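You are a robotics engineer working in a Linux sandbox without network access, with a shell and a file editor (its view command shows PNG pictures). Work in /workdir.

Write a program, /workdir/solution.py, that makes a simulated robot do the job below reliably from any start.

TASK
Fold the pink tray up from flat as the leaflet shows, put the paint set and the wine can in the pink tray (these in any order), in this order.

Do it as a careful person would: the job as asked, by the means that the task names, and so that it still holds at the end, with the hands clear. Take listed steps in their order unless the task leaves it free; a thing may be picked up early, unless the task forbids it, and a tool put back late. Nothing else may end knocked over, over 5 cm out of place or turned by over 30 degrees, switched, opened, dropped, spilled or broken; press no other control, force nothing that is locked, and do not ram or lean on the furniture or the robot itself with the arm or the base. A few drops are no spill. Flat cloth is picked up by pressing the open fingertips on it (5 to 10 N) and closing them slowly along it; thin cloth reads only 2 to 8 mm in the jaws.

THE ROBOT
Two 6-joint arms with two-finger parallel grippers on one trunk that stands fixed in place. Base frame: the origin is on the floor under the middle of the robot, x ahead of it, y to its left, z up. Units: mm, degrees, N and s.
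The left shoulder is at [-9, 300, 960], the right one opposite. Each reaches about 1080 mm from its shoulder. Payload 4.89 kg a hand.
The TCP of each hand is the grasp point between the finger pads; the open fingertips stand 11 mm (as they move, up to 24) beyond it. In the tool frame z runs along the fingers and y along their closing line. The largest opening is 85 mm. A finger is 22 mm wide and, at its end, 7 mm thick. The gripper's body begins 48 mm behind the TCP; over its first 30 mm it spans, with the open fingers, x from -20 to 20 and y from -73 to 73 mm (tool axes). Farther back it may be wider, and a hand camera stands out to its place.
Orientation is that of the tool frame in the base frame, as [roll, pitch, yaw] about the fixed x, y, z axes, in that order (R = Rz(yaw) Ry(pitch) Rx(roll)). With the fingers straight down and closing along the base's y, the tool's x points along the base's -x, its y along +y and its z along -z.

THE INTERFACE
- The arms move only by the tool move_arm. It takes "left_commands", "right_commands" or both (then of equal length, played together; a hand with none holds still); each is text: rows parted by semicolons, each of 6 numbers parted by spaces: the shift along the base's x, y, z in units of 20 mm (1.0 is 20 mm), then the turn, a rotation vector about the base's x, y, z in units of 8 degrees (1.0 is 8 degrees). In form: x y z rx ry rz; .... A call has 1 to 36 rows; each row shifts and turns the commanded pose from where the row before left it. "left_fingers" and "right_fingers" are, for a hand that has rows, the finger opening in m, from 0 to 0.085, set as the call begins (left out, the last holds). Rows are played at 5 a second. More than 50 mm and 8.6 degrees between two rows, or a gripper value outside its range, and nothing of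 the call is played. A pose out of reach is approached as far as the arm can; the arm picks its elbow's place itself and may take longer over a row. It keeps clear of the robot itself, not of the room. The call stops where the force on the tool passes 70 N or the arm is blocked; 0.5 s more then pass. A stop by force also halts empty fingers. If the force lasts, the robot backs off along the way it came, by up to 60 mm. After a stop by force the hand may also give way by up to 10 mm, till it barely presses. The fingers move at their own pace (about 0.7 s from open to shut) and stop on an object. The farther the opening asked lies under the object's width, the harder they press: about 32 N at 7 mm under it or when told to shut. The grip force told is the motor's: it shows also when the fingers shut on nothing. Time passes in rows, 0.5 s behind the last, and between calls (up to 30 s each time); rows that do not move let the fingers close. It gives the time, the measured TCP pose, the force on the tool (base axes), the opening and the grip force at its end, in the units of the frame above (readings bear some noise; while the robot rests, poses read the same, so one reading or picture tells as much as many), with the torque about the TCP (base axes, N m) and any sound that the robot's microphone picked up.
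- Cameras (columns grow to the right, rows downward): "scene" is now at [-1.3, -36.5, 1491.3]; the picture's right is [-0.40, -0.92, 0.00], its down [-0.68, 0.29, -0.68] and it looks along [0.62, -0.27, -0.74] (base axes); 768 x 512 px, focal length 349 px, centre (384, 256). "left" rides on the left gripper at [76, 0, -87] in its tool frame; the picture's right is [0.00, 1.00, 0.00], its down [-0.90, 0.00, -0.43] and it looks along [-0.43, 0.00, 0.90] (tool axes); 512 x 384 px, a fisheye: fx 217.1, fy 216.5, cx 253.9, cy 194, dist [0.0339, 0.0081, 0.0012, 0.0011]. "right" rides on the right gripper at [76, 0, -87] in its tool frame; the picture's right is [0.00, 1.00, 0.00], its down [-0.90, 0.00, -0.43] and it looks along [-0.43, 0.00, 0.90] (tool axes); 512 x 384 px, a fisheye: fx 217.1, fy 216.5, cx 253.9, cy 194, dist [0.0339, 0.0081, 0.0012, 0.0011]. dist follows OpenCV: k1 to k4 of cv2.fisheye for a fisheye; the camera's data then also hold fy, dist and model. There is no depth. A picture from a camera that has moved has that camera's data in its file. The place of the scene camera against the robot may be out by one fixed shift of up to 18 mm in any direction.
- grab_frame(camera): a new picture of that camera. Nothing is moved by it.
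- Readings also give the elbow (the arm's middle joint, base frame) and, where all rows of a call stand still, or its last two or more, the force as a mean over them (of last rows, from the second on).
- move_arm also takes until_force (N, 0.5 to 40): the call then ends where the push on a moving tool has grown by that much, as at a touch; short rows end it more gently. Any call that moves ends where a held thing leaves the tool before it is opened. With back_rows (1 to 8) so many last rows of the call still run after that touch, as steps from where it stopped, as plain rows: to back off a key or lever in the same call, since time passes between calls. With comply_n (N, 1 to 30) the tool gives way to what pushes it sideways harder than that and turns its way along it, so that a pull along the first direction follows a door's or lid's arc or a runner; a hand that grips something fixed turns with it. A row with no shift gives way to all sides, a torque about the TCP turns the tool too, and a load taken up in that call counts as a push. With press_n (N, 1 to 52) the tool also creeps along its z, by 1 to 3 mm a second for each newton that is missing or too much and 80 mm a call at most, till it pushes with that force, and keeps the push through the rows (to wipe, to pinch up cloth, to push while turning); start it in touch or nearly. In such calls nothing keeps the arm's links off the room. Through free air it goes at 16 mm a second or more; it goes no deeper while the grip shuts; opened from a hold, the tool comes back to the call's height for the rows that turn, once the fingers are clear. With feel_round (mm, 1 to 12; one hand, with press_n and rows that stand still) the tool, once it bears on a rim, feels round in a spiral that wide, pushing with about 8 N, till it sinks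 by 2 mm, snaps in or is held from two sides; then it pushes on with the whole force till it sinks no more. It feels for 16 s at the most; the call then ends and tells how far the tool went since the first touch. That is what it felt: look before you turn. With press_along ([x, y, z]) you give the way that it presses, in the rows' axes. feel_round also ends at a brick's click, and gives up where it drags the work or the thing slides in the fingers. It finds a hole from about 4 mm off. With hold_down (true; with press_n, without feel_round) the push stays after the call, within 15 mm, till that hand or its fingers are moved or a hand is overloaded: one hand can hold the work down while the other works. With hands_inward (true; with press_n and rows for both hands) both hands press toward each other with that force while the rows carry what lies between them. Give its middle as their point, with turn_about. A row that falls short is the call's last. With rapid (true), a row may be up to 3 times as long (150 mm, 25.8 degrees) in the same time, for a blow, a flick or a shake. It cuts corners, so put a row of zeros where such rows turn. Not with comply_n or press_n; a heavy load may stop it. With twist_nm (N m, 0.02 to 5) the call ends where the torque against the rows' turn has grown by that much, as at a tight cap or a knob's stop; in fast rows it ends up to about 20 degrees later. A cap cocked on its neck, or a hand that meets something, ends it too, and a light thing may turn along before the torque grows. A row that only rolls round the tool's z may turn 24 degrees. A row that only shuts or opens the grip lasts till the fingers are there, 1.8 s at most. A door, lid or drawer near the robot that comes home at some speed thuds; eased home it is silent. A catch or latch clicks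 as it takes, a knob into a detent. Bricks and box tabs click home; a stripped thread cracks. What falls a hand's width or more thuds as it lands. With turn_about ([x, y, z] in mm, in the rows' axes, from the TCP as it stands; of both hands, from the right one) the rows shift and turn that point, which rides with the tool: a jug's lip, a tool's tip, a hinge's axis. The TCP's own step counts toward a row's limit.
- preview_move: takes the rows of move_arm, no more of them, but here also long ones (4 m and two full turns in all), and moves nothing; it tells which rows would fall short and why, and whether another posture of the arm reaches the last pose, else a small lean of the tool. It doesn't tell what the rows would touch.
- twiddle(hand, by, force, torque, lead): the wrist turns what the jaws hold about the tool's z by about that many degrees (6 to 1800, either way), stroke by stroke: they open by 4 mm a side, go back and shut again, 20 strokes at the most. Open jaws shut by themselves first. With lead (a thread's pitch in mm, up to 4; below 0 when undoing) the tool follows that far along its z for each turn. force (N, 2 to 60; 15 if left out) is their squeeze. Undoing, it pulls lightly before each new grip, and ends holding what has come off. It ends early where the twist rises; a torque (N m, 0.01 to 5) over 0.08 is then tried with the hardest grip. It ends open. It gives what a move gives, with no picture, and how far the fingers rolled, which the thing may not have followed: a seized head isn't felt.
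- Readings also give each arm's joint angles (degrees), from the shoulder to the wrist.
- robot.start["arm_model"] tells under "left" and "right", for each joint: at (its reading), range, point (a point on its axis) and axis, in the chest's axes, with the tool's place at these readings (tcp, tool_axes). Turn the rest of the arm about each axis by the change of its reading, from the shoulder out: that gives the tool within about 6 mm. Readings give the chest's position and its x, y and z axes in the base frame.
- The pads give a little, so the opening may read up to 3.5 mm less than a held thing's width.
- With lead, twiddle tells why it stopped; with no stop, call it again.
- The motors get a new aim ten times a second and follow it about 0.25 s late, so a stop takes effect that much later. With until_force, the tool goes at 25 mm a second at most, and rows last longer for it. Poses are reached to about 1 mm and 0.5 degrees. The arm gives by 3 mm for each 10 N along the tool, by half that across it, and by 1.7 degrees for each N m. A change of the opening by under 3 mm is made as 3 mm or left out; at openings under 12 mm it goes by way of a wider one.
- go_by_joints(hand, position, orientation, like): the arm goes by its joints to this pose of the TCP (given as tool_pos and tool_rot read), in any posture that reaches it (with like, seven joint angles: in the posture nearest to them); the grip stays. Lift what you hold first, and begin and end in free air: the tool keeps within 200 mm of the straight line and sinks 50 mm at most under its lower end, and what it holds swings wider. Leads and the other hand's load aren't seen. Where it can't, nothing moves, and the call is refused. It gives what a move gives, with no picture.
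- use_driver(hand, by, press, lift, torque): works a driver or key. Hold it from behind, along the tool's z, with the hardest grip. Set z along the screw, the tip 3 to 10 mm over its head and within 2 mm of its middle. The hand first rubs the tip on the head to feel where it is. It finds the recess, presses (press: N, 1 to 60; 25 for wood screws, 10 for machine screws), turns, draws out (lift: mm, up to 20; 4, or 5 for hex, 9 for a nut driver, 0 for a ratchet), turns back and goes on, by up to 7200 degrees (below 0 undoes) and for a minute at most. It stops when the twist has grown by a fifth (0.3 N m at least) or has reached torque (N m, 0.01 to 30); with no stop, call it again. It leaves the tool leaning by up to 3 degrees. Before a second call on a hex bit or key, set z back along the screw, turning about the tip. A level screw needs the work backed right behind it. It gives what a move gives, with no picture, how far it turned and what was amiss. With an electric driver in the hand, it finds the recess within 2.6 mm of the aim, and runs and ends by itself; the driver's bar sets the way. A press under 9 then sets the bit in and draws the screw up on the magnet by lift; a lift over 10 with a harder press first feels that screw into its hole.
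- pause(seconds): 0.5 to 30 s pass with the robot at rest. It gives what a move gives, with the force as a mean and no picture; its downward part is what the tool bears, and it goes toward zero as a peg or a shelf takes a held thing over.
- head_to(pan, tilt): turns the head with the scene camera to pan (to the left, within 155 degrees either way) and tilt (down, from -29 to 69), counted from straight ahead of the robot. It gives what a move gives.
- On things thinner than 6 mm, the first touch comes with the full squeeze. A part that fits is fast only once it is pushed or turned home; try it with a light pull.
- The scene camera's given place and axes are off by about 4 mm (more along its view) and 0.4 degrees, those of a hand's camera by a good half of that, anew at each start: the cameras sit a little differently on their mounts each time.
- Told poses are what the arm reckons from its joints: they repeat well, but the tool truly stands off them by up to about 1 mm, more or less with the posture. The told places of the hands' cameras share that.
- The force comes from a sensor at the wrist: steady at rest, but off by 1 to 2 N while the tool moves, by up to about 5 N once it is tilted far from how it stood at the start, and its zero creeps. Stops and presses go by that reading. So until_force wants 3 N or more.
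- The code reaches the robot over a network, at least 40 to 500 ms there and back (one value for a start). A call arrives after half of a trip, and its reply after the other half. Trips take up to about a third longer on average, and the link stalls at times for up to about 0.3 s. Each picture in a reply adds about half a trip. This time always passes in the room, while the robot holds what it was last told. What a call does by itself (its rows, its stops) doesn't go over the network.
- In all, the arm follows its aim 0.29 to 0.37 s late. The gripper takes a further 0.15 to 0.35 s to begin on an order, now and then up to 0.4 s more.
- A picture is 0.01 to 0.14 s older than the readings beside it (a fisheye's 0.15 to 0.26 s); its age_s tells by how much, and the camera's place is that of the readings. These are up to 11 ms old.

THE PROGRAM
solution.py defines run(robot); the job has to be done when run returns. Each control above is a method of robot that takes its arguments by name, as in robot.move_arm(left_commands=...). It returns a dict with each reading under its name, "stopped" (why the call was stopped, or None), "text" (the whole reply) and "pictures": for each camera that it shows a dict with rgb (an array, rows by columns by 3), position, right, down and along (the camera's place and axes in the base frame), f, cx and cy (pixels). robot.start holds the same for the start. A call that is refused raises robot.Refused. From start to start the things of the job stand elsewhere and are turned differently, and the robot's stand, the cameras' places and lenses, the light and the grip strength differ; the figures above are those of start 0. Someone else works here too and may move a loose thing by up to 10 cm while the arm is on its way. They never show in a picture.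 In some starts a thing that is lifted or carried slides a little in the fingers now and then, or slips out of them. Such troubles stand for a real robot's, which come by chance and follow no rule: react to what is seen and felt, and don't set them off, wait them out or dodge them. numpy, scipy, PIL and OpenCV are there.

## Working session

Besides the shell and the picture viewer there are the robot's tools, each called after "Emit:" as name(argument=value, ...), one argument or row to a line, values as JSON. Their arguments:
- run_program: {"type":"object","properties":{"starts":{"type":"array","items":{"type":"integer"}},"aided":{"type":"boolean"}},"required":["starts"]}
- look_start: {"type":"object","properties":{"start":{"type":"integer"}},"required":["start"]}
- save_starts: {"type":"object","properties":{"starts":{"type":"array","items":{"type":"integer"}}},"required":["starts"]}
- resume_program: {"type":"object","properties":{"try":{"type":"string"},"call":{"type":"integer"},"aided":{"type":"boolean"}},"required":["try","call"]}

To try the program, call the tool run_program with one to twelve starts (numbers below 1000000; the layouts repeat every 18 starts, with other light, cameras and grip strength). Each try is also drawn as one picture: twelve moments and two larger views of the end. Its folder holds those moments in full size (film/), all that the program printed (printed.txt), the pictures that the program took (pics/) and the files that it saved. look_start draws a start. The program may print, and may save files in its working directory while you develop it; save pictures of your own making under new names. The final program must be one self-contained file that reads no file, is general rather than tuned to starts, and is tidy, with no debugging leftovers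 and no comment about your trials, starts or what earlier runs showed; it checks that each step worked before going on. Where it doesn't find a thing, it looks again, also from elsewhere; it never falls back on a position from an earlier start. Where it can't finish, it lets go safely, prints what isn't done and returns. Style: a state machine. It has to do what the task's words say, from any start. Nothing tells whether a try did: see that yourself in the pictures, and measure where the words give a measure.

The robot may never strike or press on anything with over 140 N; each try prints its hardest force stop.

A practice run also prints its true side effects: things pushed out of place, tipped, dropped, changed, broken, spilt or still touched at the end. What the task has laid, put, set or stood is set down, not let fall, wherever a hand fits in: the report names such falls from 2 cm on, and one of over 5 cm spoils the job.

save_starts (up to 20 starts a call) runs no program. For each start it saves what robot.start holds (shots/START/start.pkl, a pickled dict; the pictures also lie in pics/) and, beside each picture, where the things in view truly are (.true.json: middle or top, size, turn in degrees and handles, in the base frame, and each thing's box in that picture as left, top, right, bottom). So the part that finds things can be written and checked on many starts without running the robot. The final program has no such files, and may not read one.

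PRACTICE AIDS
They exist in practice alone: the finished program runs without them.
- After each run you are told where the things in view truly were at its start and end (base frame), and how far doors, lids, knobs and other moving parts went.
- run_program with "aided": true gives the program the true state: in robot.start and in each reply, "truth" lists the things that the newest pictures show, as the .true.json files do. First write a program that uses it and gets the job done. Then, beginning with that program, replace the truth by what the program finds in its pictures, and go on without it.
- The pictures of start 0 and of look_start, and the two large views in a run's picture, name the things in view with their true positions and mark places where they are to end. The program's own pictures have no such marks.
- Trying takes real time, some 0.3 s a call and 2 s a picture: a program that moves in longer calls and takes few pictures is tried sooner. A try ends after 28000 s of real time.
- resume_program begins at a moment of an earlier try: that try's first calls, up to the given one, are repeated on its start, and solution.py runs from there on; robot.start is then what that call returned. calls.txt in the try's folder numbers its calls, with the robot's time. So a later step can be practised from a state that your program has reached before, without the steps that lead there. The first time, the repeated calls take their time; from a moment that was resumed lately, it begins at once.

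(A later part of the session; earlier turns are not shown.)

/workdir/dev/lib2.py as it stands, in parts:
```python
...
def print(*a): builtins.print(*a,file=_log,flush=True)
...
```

View /workdir/runs/029_start0/film.png

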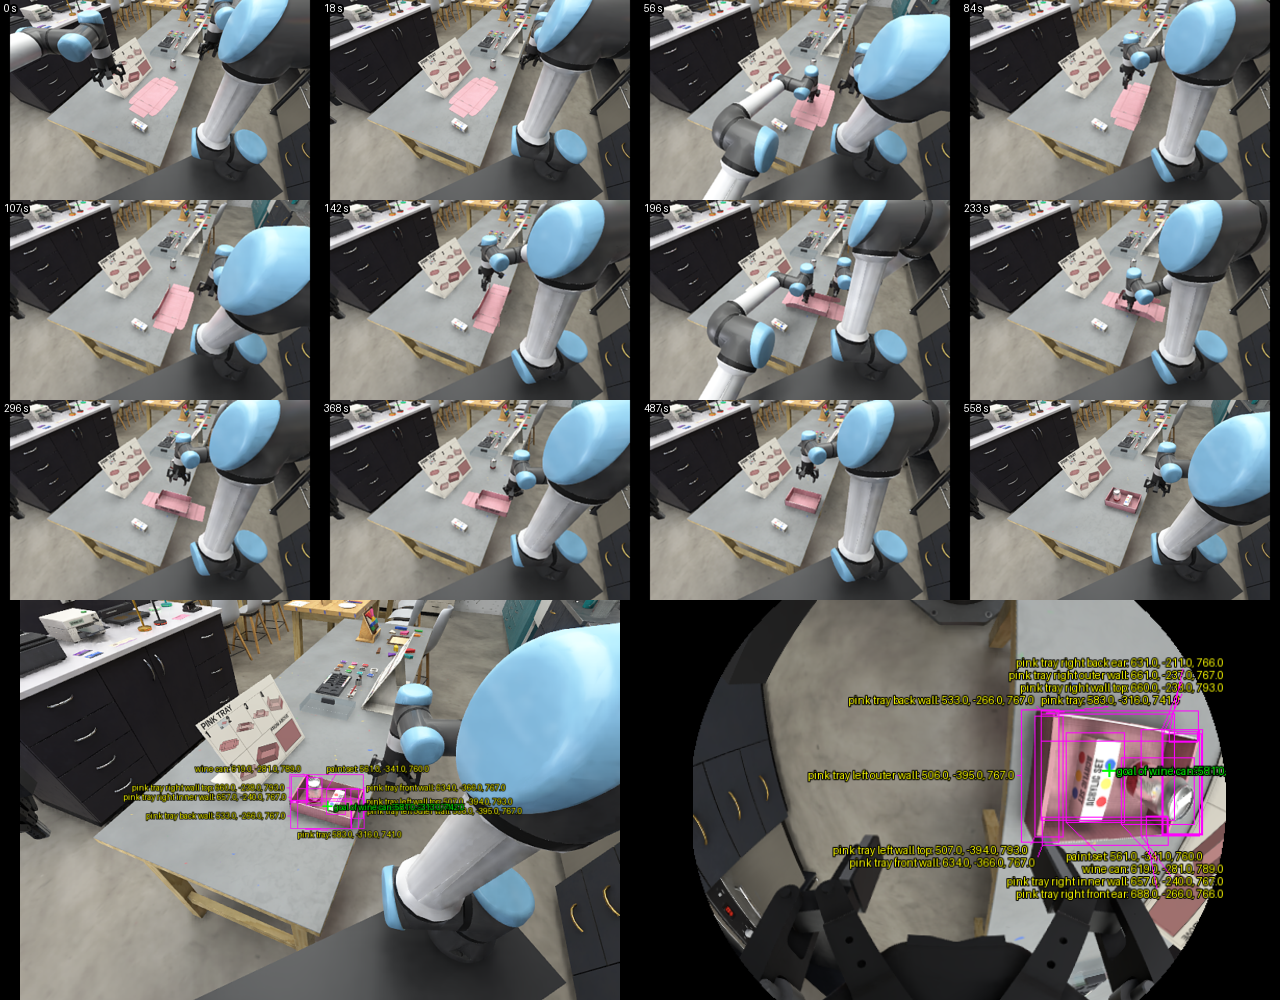

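```bash
cd /workdir; awk '/STATE end_walls after call 113/,/STATE end_walls after call 178/' runs/029_start5/log.txt | grep '#' | sed 's/end_walls\///' | cut -c1-150; echo; awk '/STATE end_walls after call 187/,/STATE end_walls after call 222/' runs/029_start5/log.txt | grep -E 'roll_end|press_tabs' | sed 's/end_walls\///' | cut -c1-150
```

```text
   #114 t310 look/view_from_above/fly r 5 [704.6, -85.0, 909.6] [-180.0, -0.0, -179.0] F [-1.0, -0.0, 0.0] g 85.3 j6 16  
   #115 t310 view_from_above/view/view grab_frame right
   #116 t313 hold_down/stand_by/fly r 7 [649.1, -286.8, 909.5] [-180.0, -0.0, -180.0] F [-0.0, -0.0, -0.0] g 85.3 j6 0  
   #117 t317 hold_down/fly l 13 [648.1, -34.7, 825.6] [180.0, 0.0, 90.0] F [0.0, 0.0, 0.0] g 0.0 j6 -62  
   #118 t320 hold_down/probe l 14 [647.8, -34.6, 766.1] [180.0, 0.0, 90.0] F [-0.0, 0.0, 2.0] g 0.0 j6 -62  STOP stopped in row 14 (left hand): the fo
   #119 t322 hold_down/move l 4 [647.9, -34.7, 765.7] [180.0, 0.0, 90.0] F [-7.0, 5.0, 26.0] g 0.0 j6 -62  
   #120 t322 hold_down/view/view grab_frame right
   #121 t326 crease_end/fly r 9 [653.7, -315.1, 742.0] [135.0, -0.0, -179.0] F [0.0, 0.0, 4.0] g 85.3 j6 -27  
   #122 t328 crease_end/move r 4 [652.0, -261.7, 756.0] [136.0, -0.0, -179.0] F [0.0, -0.0, 3.0] g 85.3 j6 -21  
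   #123 t330 crease_end/grip r 1 [652.4, -262.0, 754.8] [136.0, 0.0, -179.0] F [2.0, -1.0, 4.0] g 20.0 j6 -21  
   #124 t333 crease_end/move r 8 [652.3, -242.0, 771.4] [-165.0, 0.0, -179.0] F [0.0, -2.0, 1.0] g 20.0 j6 9  
   #125 t336 crease_end/wait r  [652.3, -242.1, 771.3] [-165.0, 0.0, -179.0] F [1.0, -2.0, 1.0] g 20.0 j6 9  
   #126 t338 crease_end/move r 5 [652.2, -255.6, 765.9] [161.0, -0.0, -179.0] F [0.0, -0.0, 2.0] g 44.7 j6 -7  
   #127 t340 crease_end/fly r 3 [652.6, -278.4, 827.8] [160.0, -0.0, -179.0] F [0.0, -0.0, 1.0] g 44.7 j6 -9  
   #128 t343 raise_flap/fly r 7 [654.8, -317.4, 727.2] [135.0, 0.0, -178.0] F [1.0, 0.0, 3.0] g 0.0 j6 -28  
   #129 t347 raise_flap/move r 16 [652.8, -220.5, 796.2] [135.0, 0.0, -178.0] F [0.0, -1.0, 3.0] g 0.0 j6 -16  
   #130 t350 raise_flap/wait r  [652.8, -220.5, 796.2] [135.0, 0.0, -178.0] F [1.0, -1.0, 3.0] g 0.0 j6 -16  
   #131 t353 raise_flap/move r 9 [654.1, -294.8, 857.7] [135.0, 0.0, -178.0] F [0.0, -0.0, 3.0] g 0.0 j6 -25  
   #132 t355 roll_end/fly r 6 [654.1, -274.6, 836.8] [-179.0, 0.0, -179.0] F [0.0, -0.0, -0.0] g 40.0 j6 0  
   #133 t359 roll_end/move r 14 [650.7, -193.2, 818.2] [180.0, -0.0, -179.0] F [1.0, -0.0, 2.0] g 40.0 j6 7  
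   #134 t361 roll_end/move r 9 [650.8, -192.7, 786.6] [180.0, -0.0, -179.0] F [0.0, 1.0, 2.0] g 40.0 j6 7  
   #135 t364 roll_end/wait r  [650.5, -192.5, 786.2] [180.0, -0.0, -179.0] F [0.0, 1.0, 2.0] g 40.0 j6 7  
   #136 t365 roll_end/move r 3 [650.8, -198.8, 775.3] [180.0, -0.0, -179.0] F [-0.0, 1.0, 2.0] g 40.0 j6 7  
   #137 t367 roll_end/move r 3 [650.4, -193.9, 776.7] [180.0, -0.0, -179.0] F [-1.0, 4.0, -1.0] g 26.8 j6 7  
   #138 t368 roll_end/move r 1 [650.3, -191.9, 777.2] [179.0, -0.0, -178.0] F [-0.0, 10.0, -2.0] g 18.7 j6 7  
   #139 t370 roll_end/move r 1 [650.4, -193.3, 778.1] [179.0, -0.0, -178.0] F [0.0, 7.0, -2.0] g 14.0 j6 7  
   #140 t372 roll_end/grip r 1 [650.6, -196.4, 778.4] [180.0, -0.0, -178.0] F [-1.0, -2.0, 0.0] g 6.5 j6 7  
   #141 t373 roll_end/grip r 1 [650.4, -195.2, 778.9] [180.0, -0.0, -178.0] F [-0.0, -0.0, -0.0] g 25.2 j6 7  
   #142 t375 roll_end/move r 3 [650.3, -195.6, 833.4] [180.0, -0.0, -178.0] F [0.0, -0.0, -0.0] g 25.2 j6 7  
   #143 t377 press_tabs/grip r 1 [651.1, -195.7, 834.1] [180.0, -0.0, -178.0] F [0.0, -1.0, -0.0] g 0.0 j6 7  
   #144 t378 press_tabs/move r 1 [650.8, -194.7, 827.8] [180.0, -0.0, -178.0] F [-0.0, -0.0, 0.0] g 0.0 j6 7  
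   #145 t380 press_tabs/probe r 8 [650.6, -195.1, 819.0] [180.0, -0.0, -178.0] F [-0.0, -0.0, 1.0] g 0.0 j6 7  STOP stopped in row 7 (right hand): the
   #146 t381 press_tabs/move r 1 [651.5, -194.3, 829.4] [180.0, -0.0, -178.0] F [-1.0, -0.0, -0.0] g 0.0 j6 7  
   #147 t383 press_tabs/move r 2 [613.6, -195.5, 827.3] [180.0, -0.0, -178.0] F [-0.0, 0.0, -0.0] g 0.0 j6 8  
   #148 t385 press_tabs/probe r 8 [613.4, -195.5, 818.8] [180.0, -0.0, -178.0] F [0.0, -0.0, 1.0] g 0.0 j6 8  STOP stopped in row 8 (right hand): the 
   #149 t386 press_tabs/move r 1 [613.1, -195.6, 829.3] [180.0, -0.0, -178.0] F [-0.0, -0.0, -0.0] g 0.0 j6 8  
   #150 t388 press_tabs/move r 4 [689.2, -193.8, 827.6] [180.0, -0.0, -178.0] F [-0.0, -0.0, -0.0] g 0.0 j6 7  
   #151 t391 press_tabs/probe r 8 [689.5, -194.0, 818.8] [180.0, -0.0, -178.0] F [0.0, -0.0, 2.0] g 0.0 j6 7  STOP stopped in row 8 (right hand): the 
   #152 t392 press_tabs/move r 1 [688.6, -193.0, 830.0] [180.0, -0.0, -178.0] F [-0.0, -0.0, 0.0] g 0.0 j6 7  
   #153 t394 release/fly r 3 [688.9, -193.2, 869.9] [180.0, -0.0, -178.0] F [-0.0, -0.0, 0.0] g 0.0 j6 7  
   #154 t397 release/park_left/fly l 14 [479.8, 330.1, 1077.6] [180.0, 0.0, 90.0] F [0.0, 0.0, -0.0] g 0.0 j6 -96  
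   #155 t400 look/view_from_above/fly r 6 [704.1, -85.1, 909.0] [180.0, -0.0, -179.0] F [-0.0, -0.0, -0.0] g 85.3 j6 15  
   #156 t400 view_from_above/view/view grab_frame right
   #157 t404 hold_down/stand_by/fly r 7 [651.3, -288.3, 909.3] [180.0, -0.0, -179.0] F [-1.0, 0.0, 0.0] g 85.3 j6 -1  
   #158 t407 hold_down/fly l 13 [649.3, -36.1, 824.6] [180.0, 0.0, 90.0] F [0.0, 0.0, 0.0] g 0.0 j6 -62  
   #159 t411 hold_down/probe l 14 [650.0, -36.3, 766.1] [180.0, 0.0, 90.0] F [1.0, 0.0, 2.0] g 0.0 j6 -62  STOP stopped in row 14 (left hand): the for
   #160 t413 hold_down/move l 4 [650.0, -36.4, 765.7] [180.0, 0.0, 90.0] F [-6.0, 5.0, 26.0] g 0.0 j6 -62  
   #161 t413 hold_down/view/view grab_frame right
   #162 t415 roll_end/fly r 4 [655.2, -276.1, 835.7] [180.0, -0.0, -178.0] F [-0.0, 0.0, 0.0] g 40.0 j6 -1  
   #163 t419 roll_end/move r 14 [652.8, -193.7, 816.8] [180.0, -0.0, -178.0] F [-0.0, -0.0, 0.0] g 40.0 j6 7  
   #164 t422 roll_end/move r 9 [652.4, -194.2, 785.3] [180.0, -0.0, -178.0] F [-0.0, -0.0, 0.0] g 40.0 j6 7  
   #165 t424 roll_end/wait r  [652.3, -194.0, 785.2] [180.0, -0.0, -178.0] F [0.0, 0.0, 0.0] g 40.0 j6 7  
   #166 t426 roll_end/move r 3 [653.2, -199.6, 774.3] [180.0, -0.0, -178.0] F [-1.0, -0.0, 0.0] g 40.0 j6 6  
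   #167 t427 roll_end/move r 3 [652.5, -195.8, 776.5] [180.0, -0.0, -178.0] F [-0.0, -0.0, -0.0] g 26.0 j6 6  
   #168 t429 roll_end/move r 1 [653.2, -196.1, 777.0] [180.0, -0.0, -178.0] F [-0.0, -0.0, -0.0] g 17.9 j6 6  
   #169 t431 roll_end/move r 1 [652.4, -195.9, 778.3] [180.0, -0.0, -178.0] F [-0.0, -0.0, -0.0] g 12.7 j6 6  
   #170 t432 roll_end/grip r 1 [653.3, -196.6, 778.5] [180.0, -0.0, -178.0] F [-0.0, -2.0, 0.0] g 6.5 j6 6  
   #171 t434 roll_end/grip r 1 [652.8, -196.5, 778.1] [180.0, -0.0, -178.0] F [-0.0, -0.0, 0.0] g 25.2 j6 6  
   #172 t436 roll_end/move r 3 [652.8, -196.5, 832.9] [180.0, -0.0, -178.0] F [-0.0, 0.0, -0.0] g 25.2 j6 6  
   #173 t437 press_tabs/grip r 1 [652.3, -196.6, 833.7] [180.0, -0.0, -178.0] F [-0.0, 0.0, -0.0] g 0.0 j6 6  
   #174 t438 press_tabs/move r 1 [653.2, -196.1, 826.4] [180.0, 0.0, -178.0] F [-0.0, 0.0, 1.0] g 0.0 j6 7  
   #175 t441 press_tabs/probe r 8 [653.2, -196.3, 817.8] [180.0, -0.0, -178.0] F [0.0, 0.0, 2.0] g 0.0 j6 7 click, click STOP stopped in row 8 (right 
   #176 t442 press_tabs/move r 1 [652.9, -196.3, 829.6] [180.0, -0.0, -178.0] F [-0.0, 0.0, -0.0] g 0.0 j6 6  
   #177 t443 release/fly r 3 [653.1, -195.7, 870.1] [180.0, -0.0, -178.0] F [-0.0, -0.0, -0.0] g 0.0 j6 7  
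   #178 t447 release/park_left/fly l 14 [479.7, 330.4, 1077.6] [180.0, 0.0, 90.0] F [1.0, 0.0, 0.0] g 0.0 j6 -96  

   #206 t516 roll_end/fly r 6 [655.6, -273.6, 835.7] [180.0, -0.0, -179.0] F [-0.0, -0.0, 0.0] g 40.0 j6 -0  
   #207 t520 roll_end/move r 14 [654.1, -191.5, 817.5] [180.0, -0.0, -179.0] F [-1.0, -1.0, 2.0] g 40.0 j6 8  
   #208 t523 roll_end/move r 9 [654.1, -191.4, 785.2] [180.0, -0.0, -179.0] F [-0.0, 1.0, 2.0] g 40.0 j6 8  
   #209 t525 roll_end/wait r  [654.1, -191.4, 785.2] [180.0, -0.0, -179.0] F [-0.0, 1.0, 2.0] g 40.0 j6 8  
   #210 t526 roll_end/move r 3 [654.2, -197.0, 774.6] [180.0, -0.0, -179.0] F [0.0, 1.0, 1.0] g 40.0 j6 7  
   #211 t528 roll_end/move r 3 [654.1, -192.8, 775.9] [180.0, -0.0, -179.0] F [0.0, 2.0, -0.0] g 26.5 j6 8  
   #212 t530 roll_end/move r 1 [654.4, -191.0, 776.4] [179.0, -0.0, -179.0] F [0.0, 9.0, -1.0] g 19.5 j6 7  
   #213 t532 roll_end/move r 1 [654.4, -192.4, 777.1] [180.0, -0.0, -179.0] F [-0.0, 5.0, 0.0] g 14.8 j6 8  
   #214 t538 roll_end/grip r 1 [654.8, -195.5, 778.2] [-180.0, -0.0, -179.0] F [-1.0, -3.0, 0.0] g 6.5 j6 8  
   #215 t539 roll_end/grip r 1 [654.7, -193.5, 778.4] [180.0, -0.0, -179.0] F [-0.0, 0.0, 0.0] g 24.7 j6 8  
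   #216 t541 roll_end/move r 3 [654.0, -193.7, 832.9] [180.0, -0.0, -179.0] F [-1.0, 0.0, 0.0] g 24.7 j6 8  
   #217 t542 press_tabs/grip r 1 [654.3, -193.7, 832.9] [180.0, -0.0, -179.0] F [-0.0, 0.0, -0.0] g 0.0 j6 8  
   #218 t544 press_tabs/move r 1 [654.2, -194.0, 826.6] [180.0, -0.0, -179.0] F [-1.0, 0.0, 1.0] g 0.0 j6 8  
   #219 t546 press_tabs/probe r 8 [654.1, -194.0, 818.0] [180.0, -0.0, -179.0] F [0.0, -0.0, 1.0] g 0.0 j6 8 click, click STOP stopped in row 8 (right
   #220 t547 press_tabs/move r 1 [653.4, -193.4, 829.4] [180.0, -0.0, -179.0] F [-0.0, -0.0, -0.0] g 0.0 j6 8  
```

```bash
cd /workdir; for s in 0 2; do grep -E 'roll_end|press_tabs' runs/029_start$s/log.txt | sed 's/end_walls\///' | cut -c1-130 | grep -vE "fly" | head -15; echo; done
```

```text
   #133 t342 roll_end/move r 14 [455.1, -442.9, 817.9] [-180.0, 0.0, 136.0] F [2.0, -0.0, 2.0] g 40.0 j6 21  
   #134 t344 roll_end/move r 9 [455.0, -442.9, 785.1] [-180.0, 0.0, 136.0] F [3.0, 1.0, 1.0] g 40.5 j6 21  
   #135 t346 roll_end/wait r  [454.8, -443.1, 785.1] [-180.0, 0.0, 136.0] F [2.0, 2.0, 1.0] g 40.5 j6 21  
   #136 t348 roll_end/move r 3 [450.9, -447.2, 774.4] [-180.0, 0.0, 136.0] F [2.0, 2.0, 1.0] g 40.5 j6 20  
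   #137 t349 roll_end/move r 3 [454.5, -443.7, 775.7] [180.0, 0.0, 136.0] F [5.0, 4.0, -1.0] g 27.1 j6 21  
   #138 t351 roll_end/move r 1 [455.2, -443.2, 777.3] [180.0, 0.0, 136.0] F [7.0, 4.0, -2.0] g 19.1 j6 21  
   #139 t352 roll_end/move r 1 [454.4, -443.4, 778.4] [180.0, 0.0, 136.0] F [5.0, 5.0, -2.0] g 13.1 j6 21  
   #140 t354 roll_end/grip r 1 [453.2, -444.9, 778.6] [-180.0, 0.0, 136.0] F [1.0, 1.0, 0.0] g 6.4 j6 21  
   #141 t355 roll_end/grip r 1 [452.9, -444.8, 779.0] [-180.0, 0.0, 136.0] F [0.0, 0.0, 0.0] g 25.3 j6 21  
   #142 t357 roll_end/move r 3 [452.4, -444.4, 833.0] [-180.0, 0.0, 136.0] F [1.0, 0.0, -0.0] g 25.3 j6 21  
   #143 t358 press_tabs/grip r 1 [453.3, -444.8, 833.7] [-180.0, 0.0, 136.0] F [1.0, 0.0, -0.0] g 0.0 j6 21  
   #144 t359 press_tabs/move r 1 [452.9, -444.7, 827.0] [-180.0, 0.0, 136.0] F [0.0, 0.0, 0.0] g 0.0 j6 21  
   #145 t362 press_tabs/probe r 8 [453.3, -444.3, 817.5] [-180.0, 0.0, 136.0] F [1.0, 0.0, 0.0] g 0.0 j6 21 click, click STOP stop
   #146 t362 press_tabs/move r 1 [453.4, -445.7, 828.5] [-180.0, 0.0, 136.0] F [1.0, 0.0, -1.0] g 0.0 j6 21  
   #177 t439 roll_end/move r 14 [452.5, -443.3, 816.9] [-180.0, 0.0, 136.0] F [1.0, 1.0, 1.0] g 40.0 j6 21  

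   #133 t364 roll_end/move r 14 [663.3, -393.9, 818.0] [-180.0, -0.0, -179.0] F [-0.0, -2.0, 2.0] g 39.5 j6 -11  
   #134 t367 roll_end/move r 9 [662.7, -393.4, 786.0] [-180.0, -0.0, -179.0] F [-0.0, 1.0, 2.0] g 40.3 j6 -11  
   #135 t369 roll_end/wait r  [662.8, -393.5, 786.0] [-180.0, -0.0, -179.0] F [-0.0, 1.0, 2.0] g 40.3 j6 -11  
   #136 t371 roll_end/move r 3 [663.4, -399.3, 775.3] [-180.0, -0.0, -179.0] F [-0.0, 1.0, 2.0] g 40.3 j6 -11  
   #137 t372 roll_end/move r 3 [663.3, -396.0, 776.5] [-180.0, -0.0, -179.0] F [0.0, 1.0, -0.0] g 26.3 j6 -11  
   #138 t374 roll_end/move r 1 [663.2, -393.4, 777.2] [180.0, -0.0, -179.0] F [-1.0, 6.0, -1.0] g 19.9 j6 -11  
   #139 t376 roll_end/move r 1 [663.1, -393.8, 777.7] [180.0, 0.0, -179.0] F [-0.0, 4.0, -0.0] g 15.7 j6 -11  
   #140 t377 roll_end/grip r 1 [663.1, -397.7, 779.2] [-180.0, 0.0, -179.0] F [0.0, -5.0, 0.0] g 6.4 j6 -11  
   #141 t379 roll_end/grip r 1 [663.1, -397.7, 779.2] [-179.0, 0.0, -179.0] F [-0.0, 0.0, -0.0] g 25.2 j6 -11  
   #142 t381 roll_end/move r 3 [662.9, -395.8, 833.6] [-179.0, 0.0, -179.0] F [-0.0, -0.0, -1.0] g 25.2 j6 -11  
   #143 t382 press_tabs/grip r 1 [663.4, -395.9, 833.2] [-179.0, 0.0, -179.0] F [-1.0, -0.0, -0.0] g 0.0 j6 -11  
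   #144 t384 press_tabs/move r 1 [663.1, -395.4, 827.6] [-179.0, 0.0, -179.0] F [-0.0, -0.0, 0.0] g 0.0 j6 -11  
   #145 t386 press_tabs/probe r 8 [663.8, -395.5, 817.4] [-179.0, 0.0, -179.0] F [0.0, -0.0, 2.0] g 0.0 j6 -11 click, click STOP s
   #146 t387 press_tabs/move r 1 [662.0, -396.2, 829.3] [-179.0, 0.0, -179.0] F [-1.0, -0.0, -1.0] g 0.0 j6 -11  
   #177 t468 roll_end/move r 14 [661.5, -392.7, 817.9] [180.0, -0.0, 180.0] F [-0.0, -2.0, 2.0] g 39.5 j6 -10  
```

```bash
cd /workdir; python - <<'EOF'
import glob
from PIL import Image
import numpy as np
rows=[]
for s in (5,0,2):
    fs=sorted(glob.glob(f'runs/029_start{s}/pics/*_right.png'))[-4:]
    print(fs)
    rows.append(np.hstack([np.array(Image.open(f).convert('RGB')) for f in fs]))
Image.fromarray(np.vstack(rows)).save('/tmp/a.png')
EOF
tail -32 runs/029_start5/log.txt | cut -c1-170; ls -la --time-style=full-iso runs/029_start*/state_000.pkl runs/029_start*/log.txt
```

```text
['runs/029_start5/pics/299_right.png', 'runs/029_start5/pics/302_right.png', 'runs/029_start5/pics/304_right.png', 'runs/029_start5/pics/313_right.png']
['runs/029_start0/pics/266_right.png', 'runs/029_start0/pics/268_right.png', 'runs/029_start0/pics/270_right.png', 'runs/029_start0/pics/280_right.png']
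['runs/029_start2/pics/267_right.png', 'runs/029_start2/pics/269_right.png', 'runs/029_start2/pics/271_right.png', 'runs/029_start2/pics/281_right.png']
STATE load_can after call 253 t612
   #254 t616 look/view_from_above/fly r 6 [708.9, -9.5, 910.1] [180.0, -0.0, -178.0] F [-0.0, -0.0, 0.0] g 85.3 j6 21  
   #255 t616 view_from_above/view/view grab_frame right
      fit match 0.99
  READ 0.2s [653.8, -11.1, 739.9, 631.4] [92, 93, 90, 90, 90, 90, 90, 90, 90, 90, 90, 90]
  TRUE      [653.0, -11.0, 741.0, 631.0] [90, 89, 90, 90, 90, 90, 90, 89, 90, 90, 89, 91]
  CANGRIP 0.7s right [21.0, 30.0, 0.0]
   #256 t619 load_can/locate_can/fly r 7 [875.2, -107.6, 916.8] [180.0, 25.0, -159.0] F [1.0, -1.0, 2.0] g 85.3 j6 -10  
   #257 t619 locate_can/view/view grab_frame right
  CAN 0.1s [1005.0, -58.0, 740.0] true ([1004.0, -59.0, 787.0], -161.0)
  CANGRIP 0.6s right [21.0, 34.0, 0.0]
   #258 t623 load_can/locate_can/fly r 6 [946.5, -80.1, 853.7] [180.0, 34.0, -159.0] F [1.0, -1.0, 4.0] g 85.3 j6 -8  
   #259 t623 locate_can/view/view grab_frame right
  CAN 0.1s [1005.0, -57.0, 740.0] true ([1004.0, -59.0, 787.0], -161.0)
   #260 t626 HOOK/load_can/move r 9 [1005.2, -57.1, 813.8] [180.0, 34.0, -159.0] F [1.0, -1.0, 3.0] g 85.3 j6 -8  
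   #261 t628 load_can/take/grip r 1 [1005.2, -57.3, 813.9] [180.0, 34.0, -159.0] F [1.0, -1.0, 4.0] g 52.8 j6 -8  
   #262 t634 load_can/put_in_tray/move r 21 [652.5, 38.9, 891.0] [180.0, 34.0, -139.0] F [1.0, -1.0, 2.0] g 52.8 j6 -14  
      TRUTH moved wine can [1004.0, -58.0, 787.0] -> [651.0, 37.0, 865.0] yaw -141.0 tilt 0
   #263 t636 put_in_tray/set_down/move r 5 [652.1, 39.0, 839.5] [180.0, 34.0, -139.0] F [1.0, -1.0, 2.0] g 52.8 j6 -14  
      TRUTH moved wine can [651.0, 37.0, 865.0] -> [651.0, 38.0, 813.0] yaw -141.0 tilt 0
   #264 t639 put_in_tray/set_down/probe r 16 [653.0, 39.3, 815.7] [180.0, 34.0, -139.0] F [1.0, -1.0, 4.0] g 52.8 j6 -14  STOP stopped in row 13 (right hand): the force o
      TRUTH moved wine can [651.0, 38.0, 813.0] -> [652.0, 38.0, 789.0] yaw -141.0 tilt 0
   #265 t641 HOOK/load_can/grip r 1 [653.1, 39.3, 815.7] [180.0, 34.0, -139.0] F [1.0, -0.0, 4.0] g 85.3 j6 -14  
   #266 t643 HOOK/load_can/move r 6 [629.3, 18.5, 911.2] [180.0, 34.0, -139.0] F [1.0, -1.0, 4.0] g 85.3 j6 -15  
STATE check after call 266 t643
   #267 t646 look/view_from_above/fly r 8 [709.1, -10.0, 909.7] [-180.0, -0.0, -178.0] F [-1.0, -0.0, 0.0] g 85.3 j6 21  
   #268 t646 view_from_above/view/view grab_frame right
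      fit match 0.98
  READ 0.2s [653.5, -11.0, 739.9, 631.3] [92, 93, 90, 90, 90, 90, 90, 90, 90, 90, 90, 90]
  TRUE      [653.0, -11.0, 741.0, 631.0] [90, 89, 90, 90, 90, 90, 90, 89, 90, 90, 89, 91]
   #269 t648 clear_hands/stand_by/fly r 7 [654.0, -211.4, 909.5] [-180.0, -0.0, -180.0] F [-0.0, 0.0, 0.0] g 85.3 j6 7  
END t648
-rw-r--r-- 1 agent agent 34451 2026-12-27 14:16:06.354536448 +0000 runs/029_start0/log.txt
-rw-r--r-- 1 agent agent  2242 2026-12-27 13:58:28.543505816 +0000 runs/029_start0/state_000.pkl
-rw-r--r-- 1 agent agent 34836 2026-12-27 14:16:52.574538041 +0000 runs/029_start2/log.txt
-rw-r--r-- 1 agent agent  2242 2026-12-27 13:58:29.388746408 +0000 runs/029_start2/state_000.pkl
-rw-r--r-- 1 agent agent 38741 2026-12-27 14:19:17.706543043 +0000 runs/029_start5/log.txt
-rw-r--r-- 1 agent agent  2242 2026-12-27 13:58:28.361592807 +0000 runs/029_start5/state_000.pkl
```

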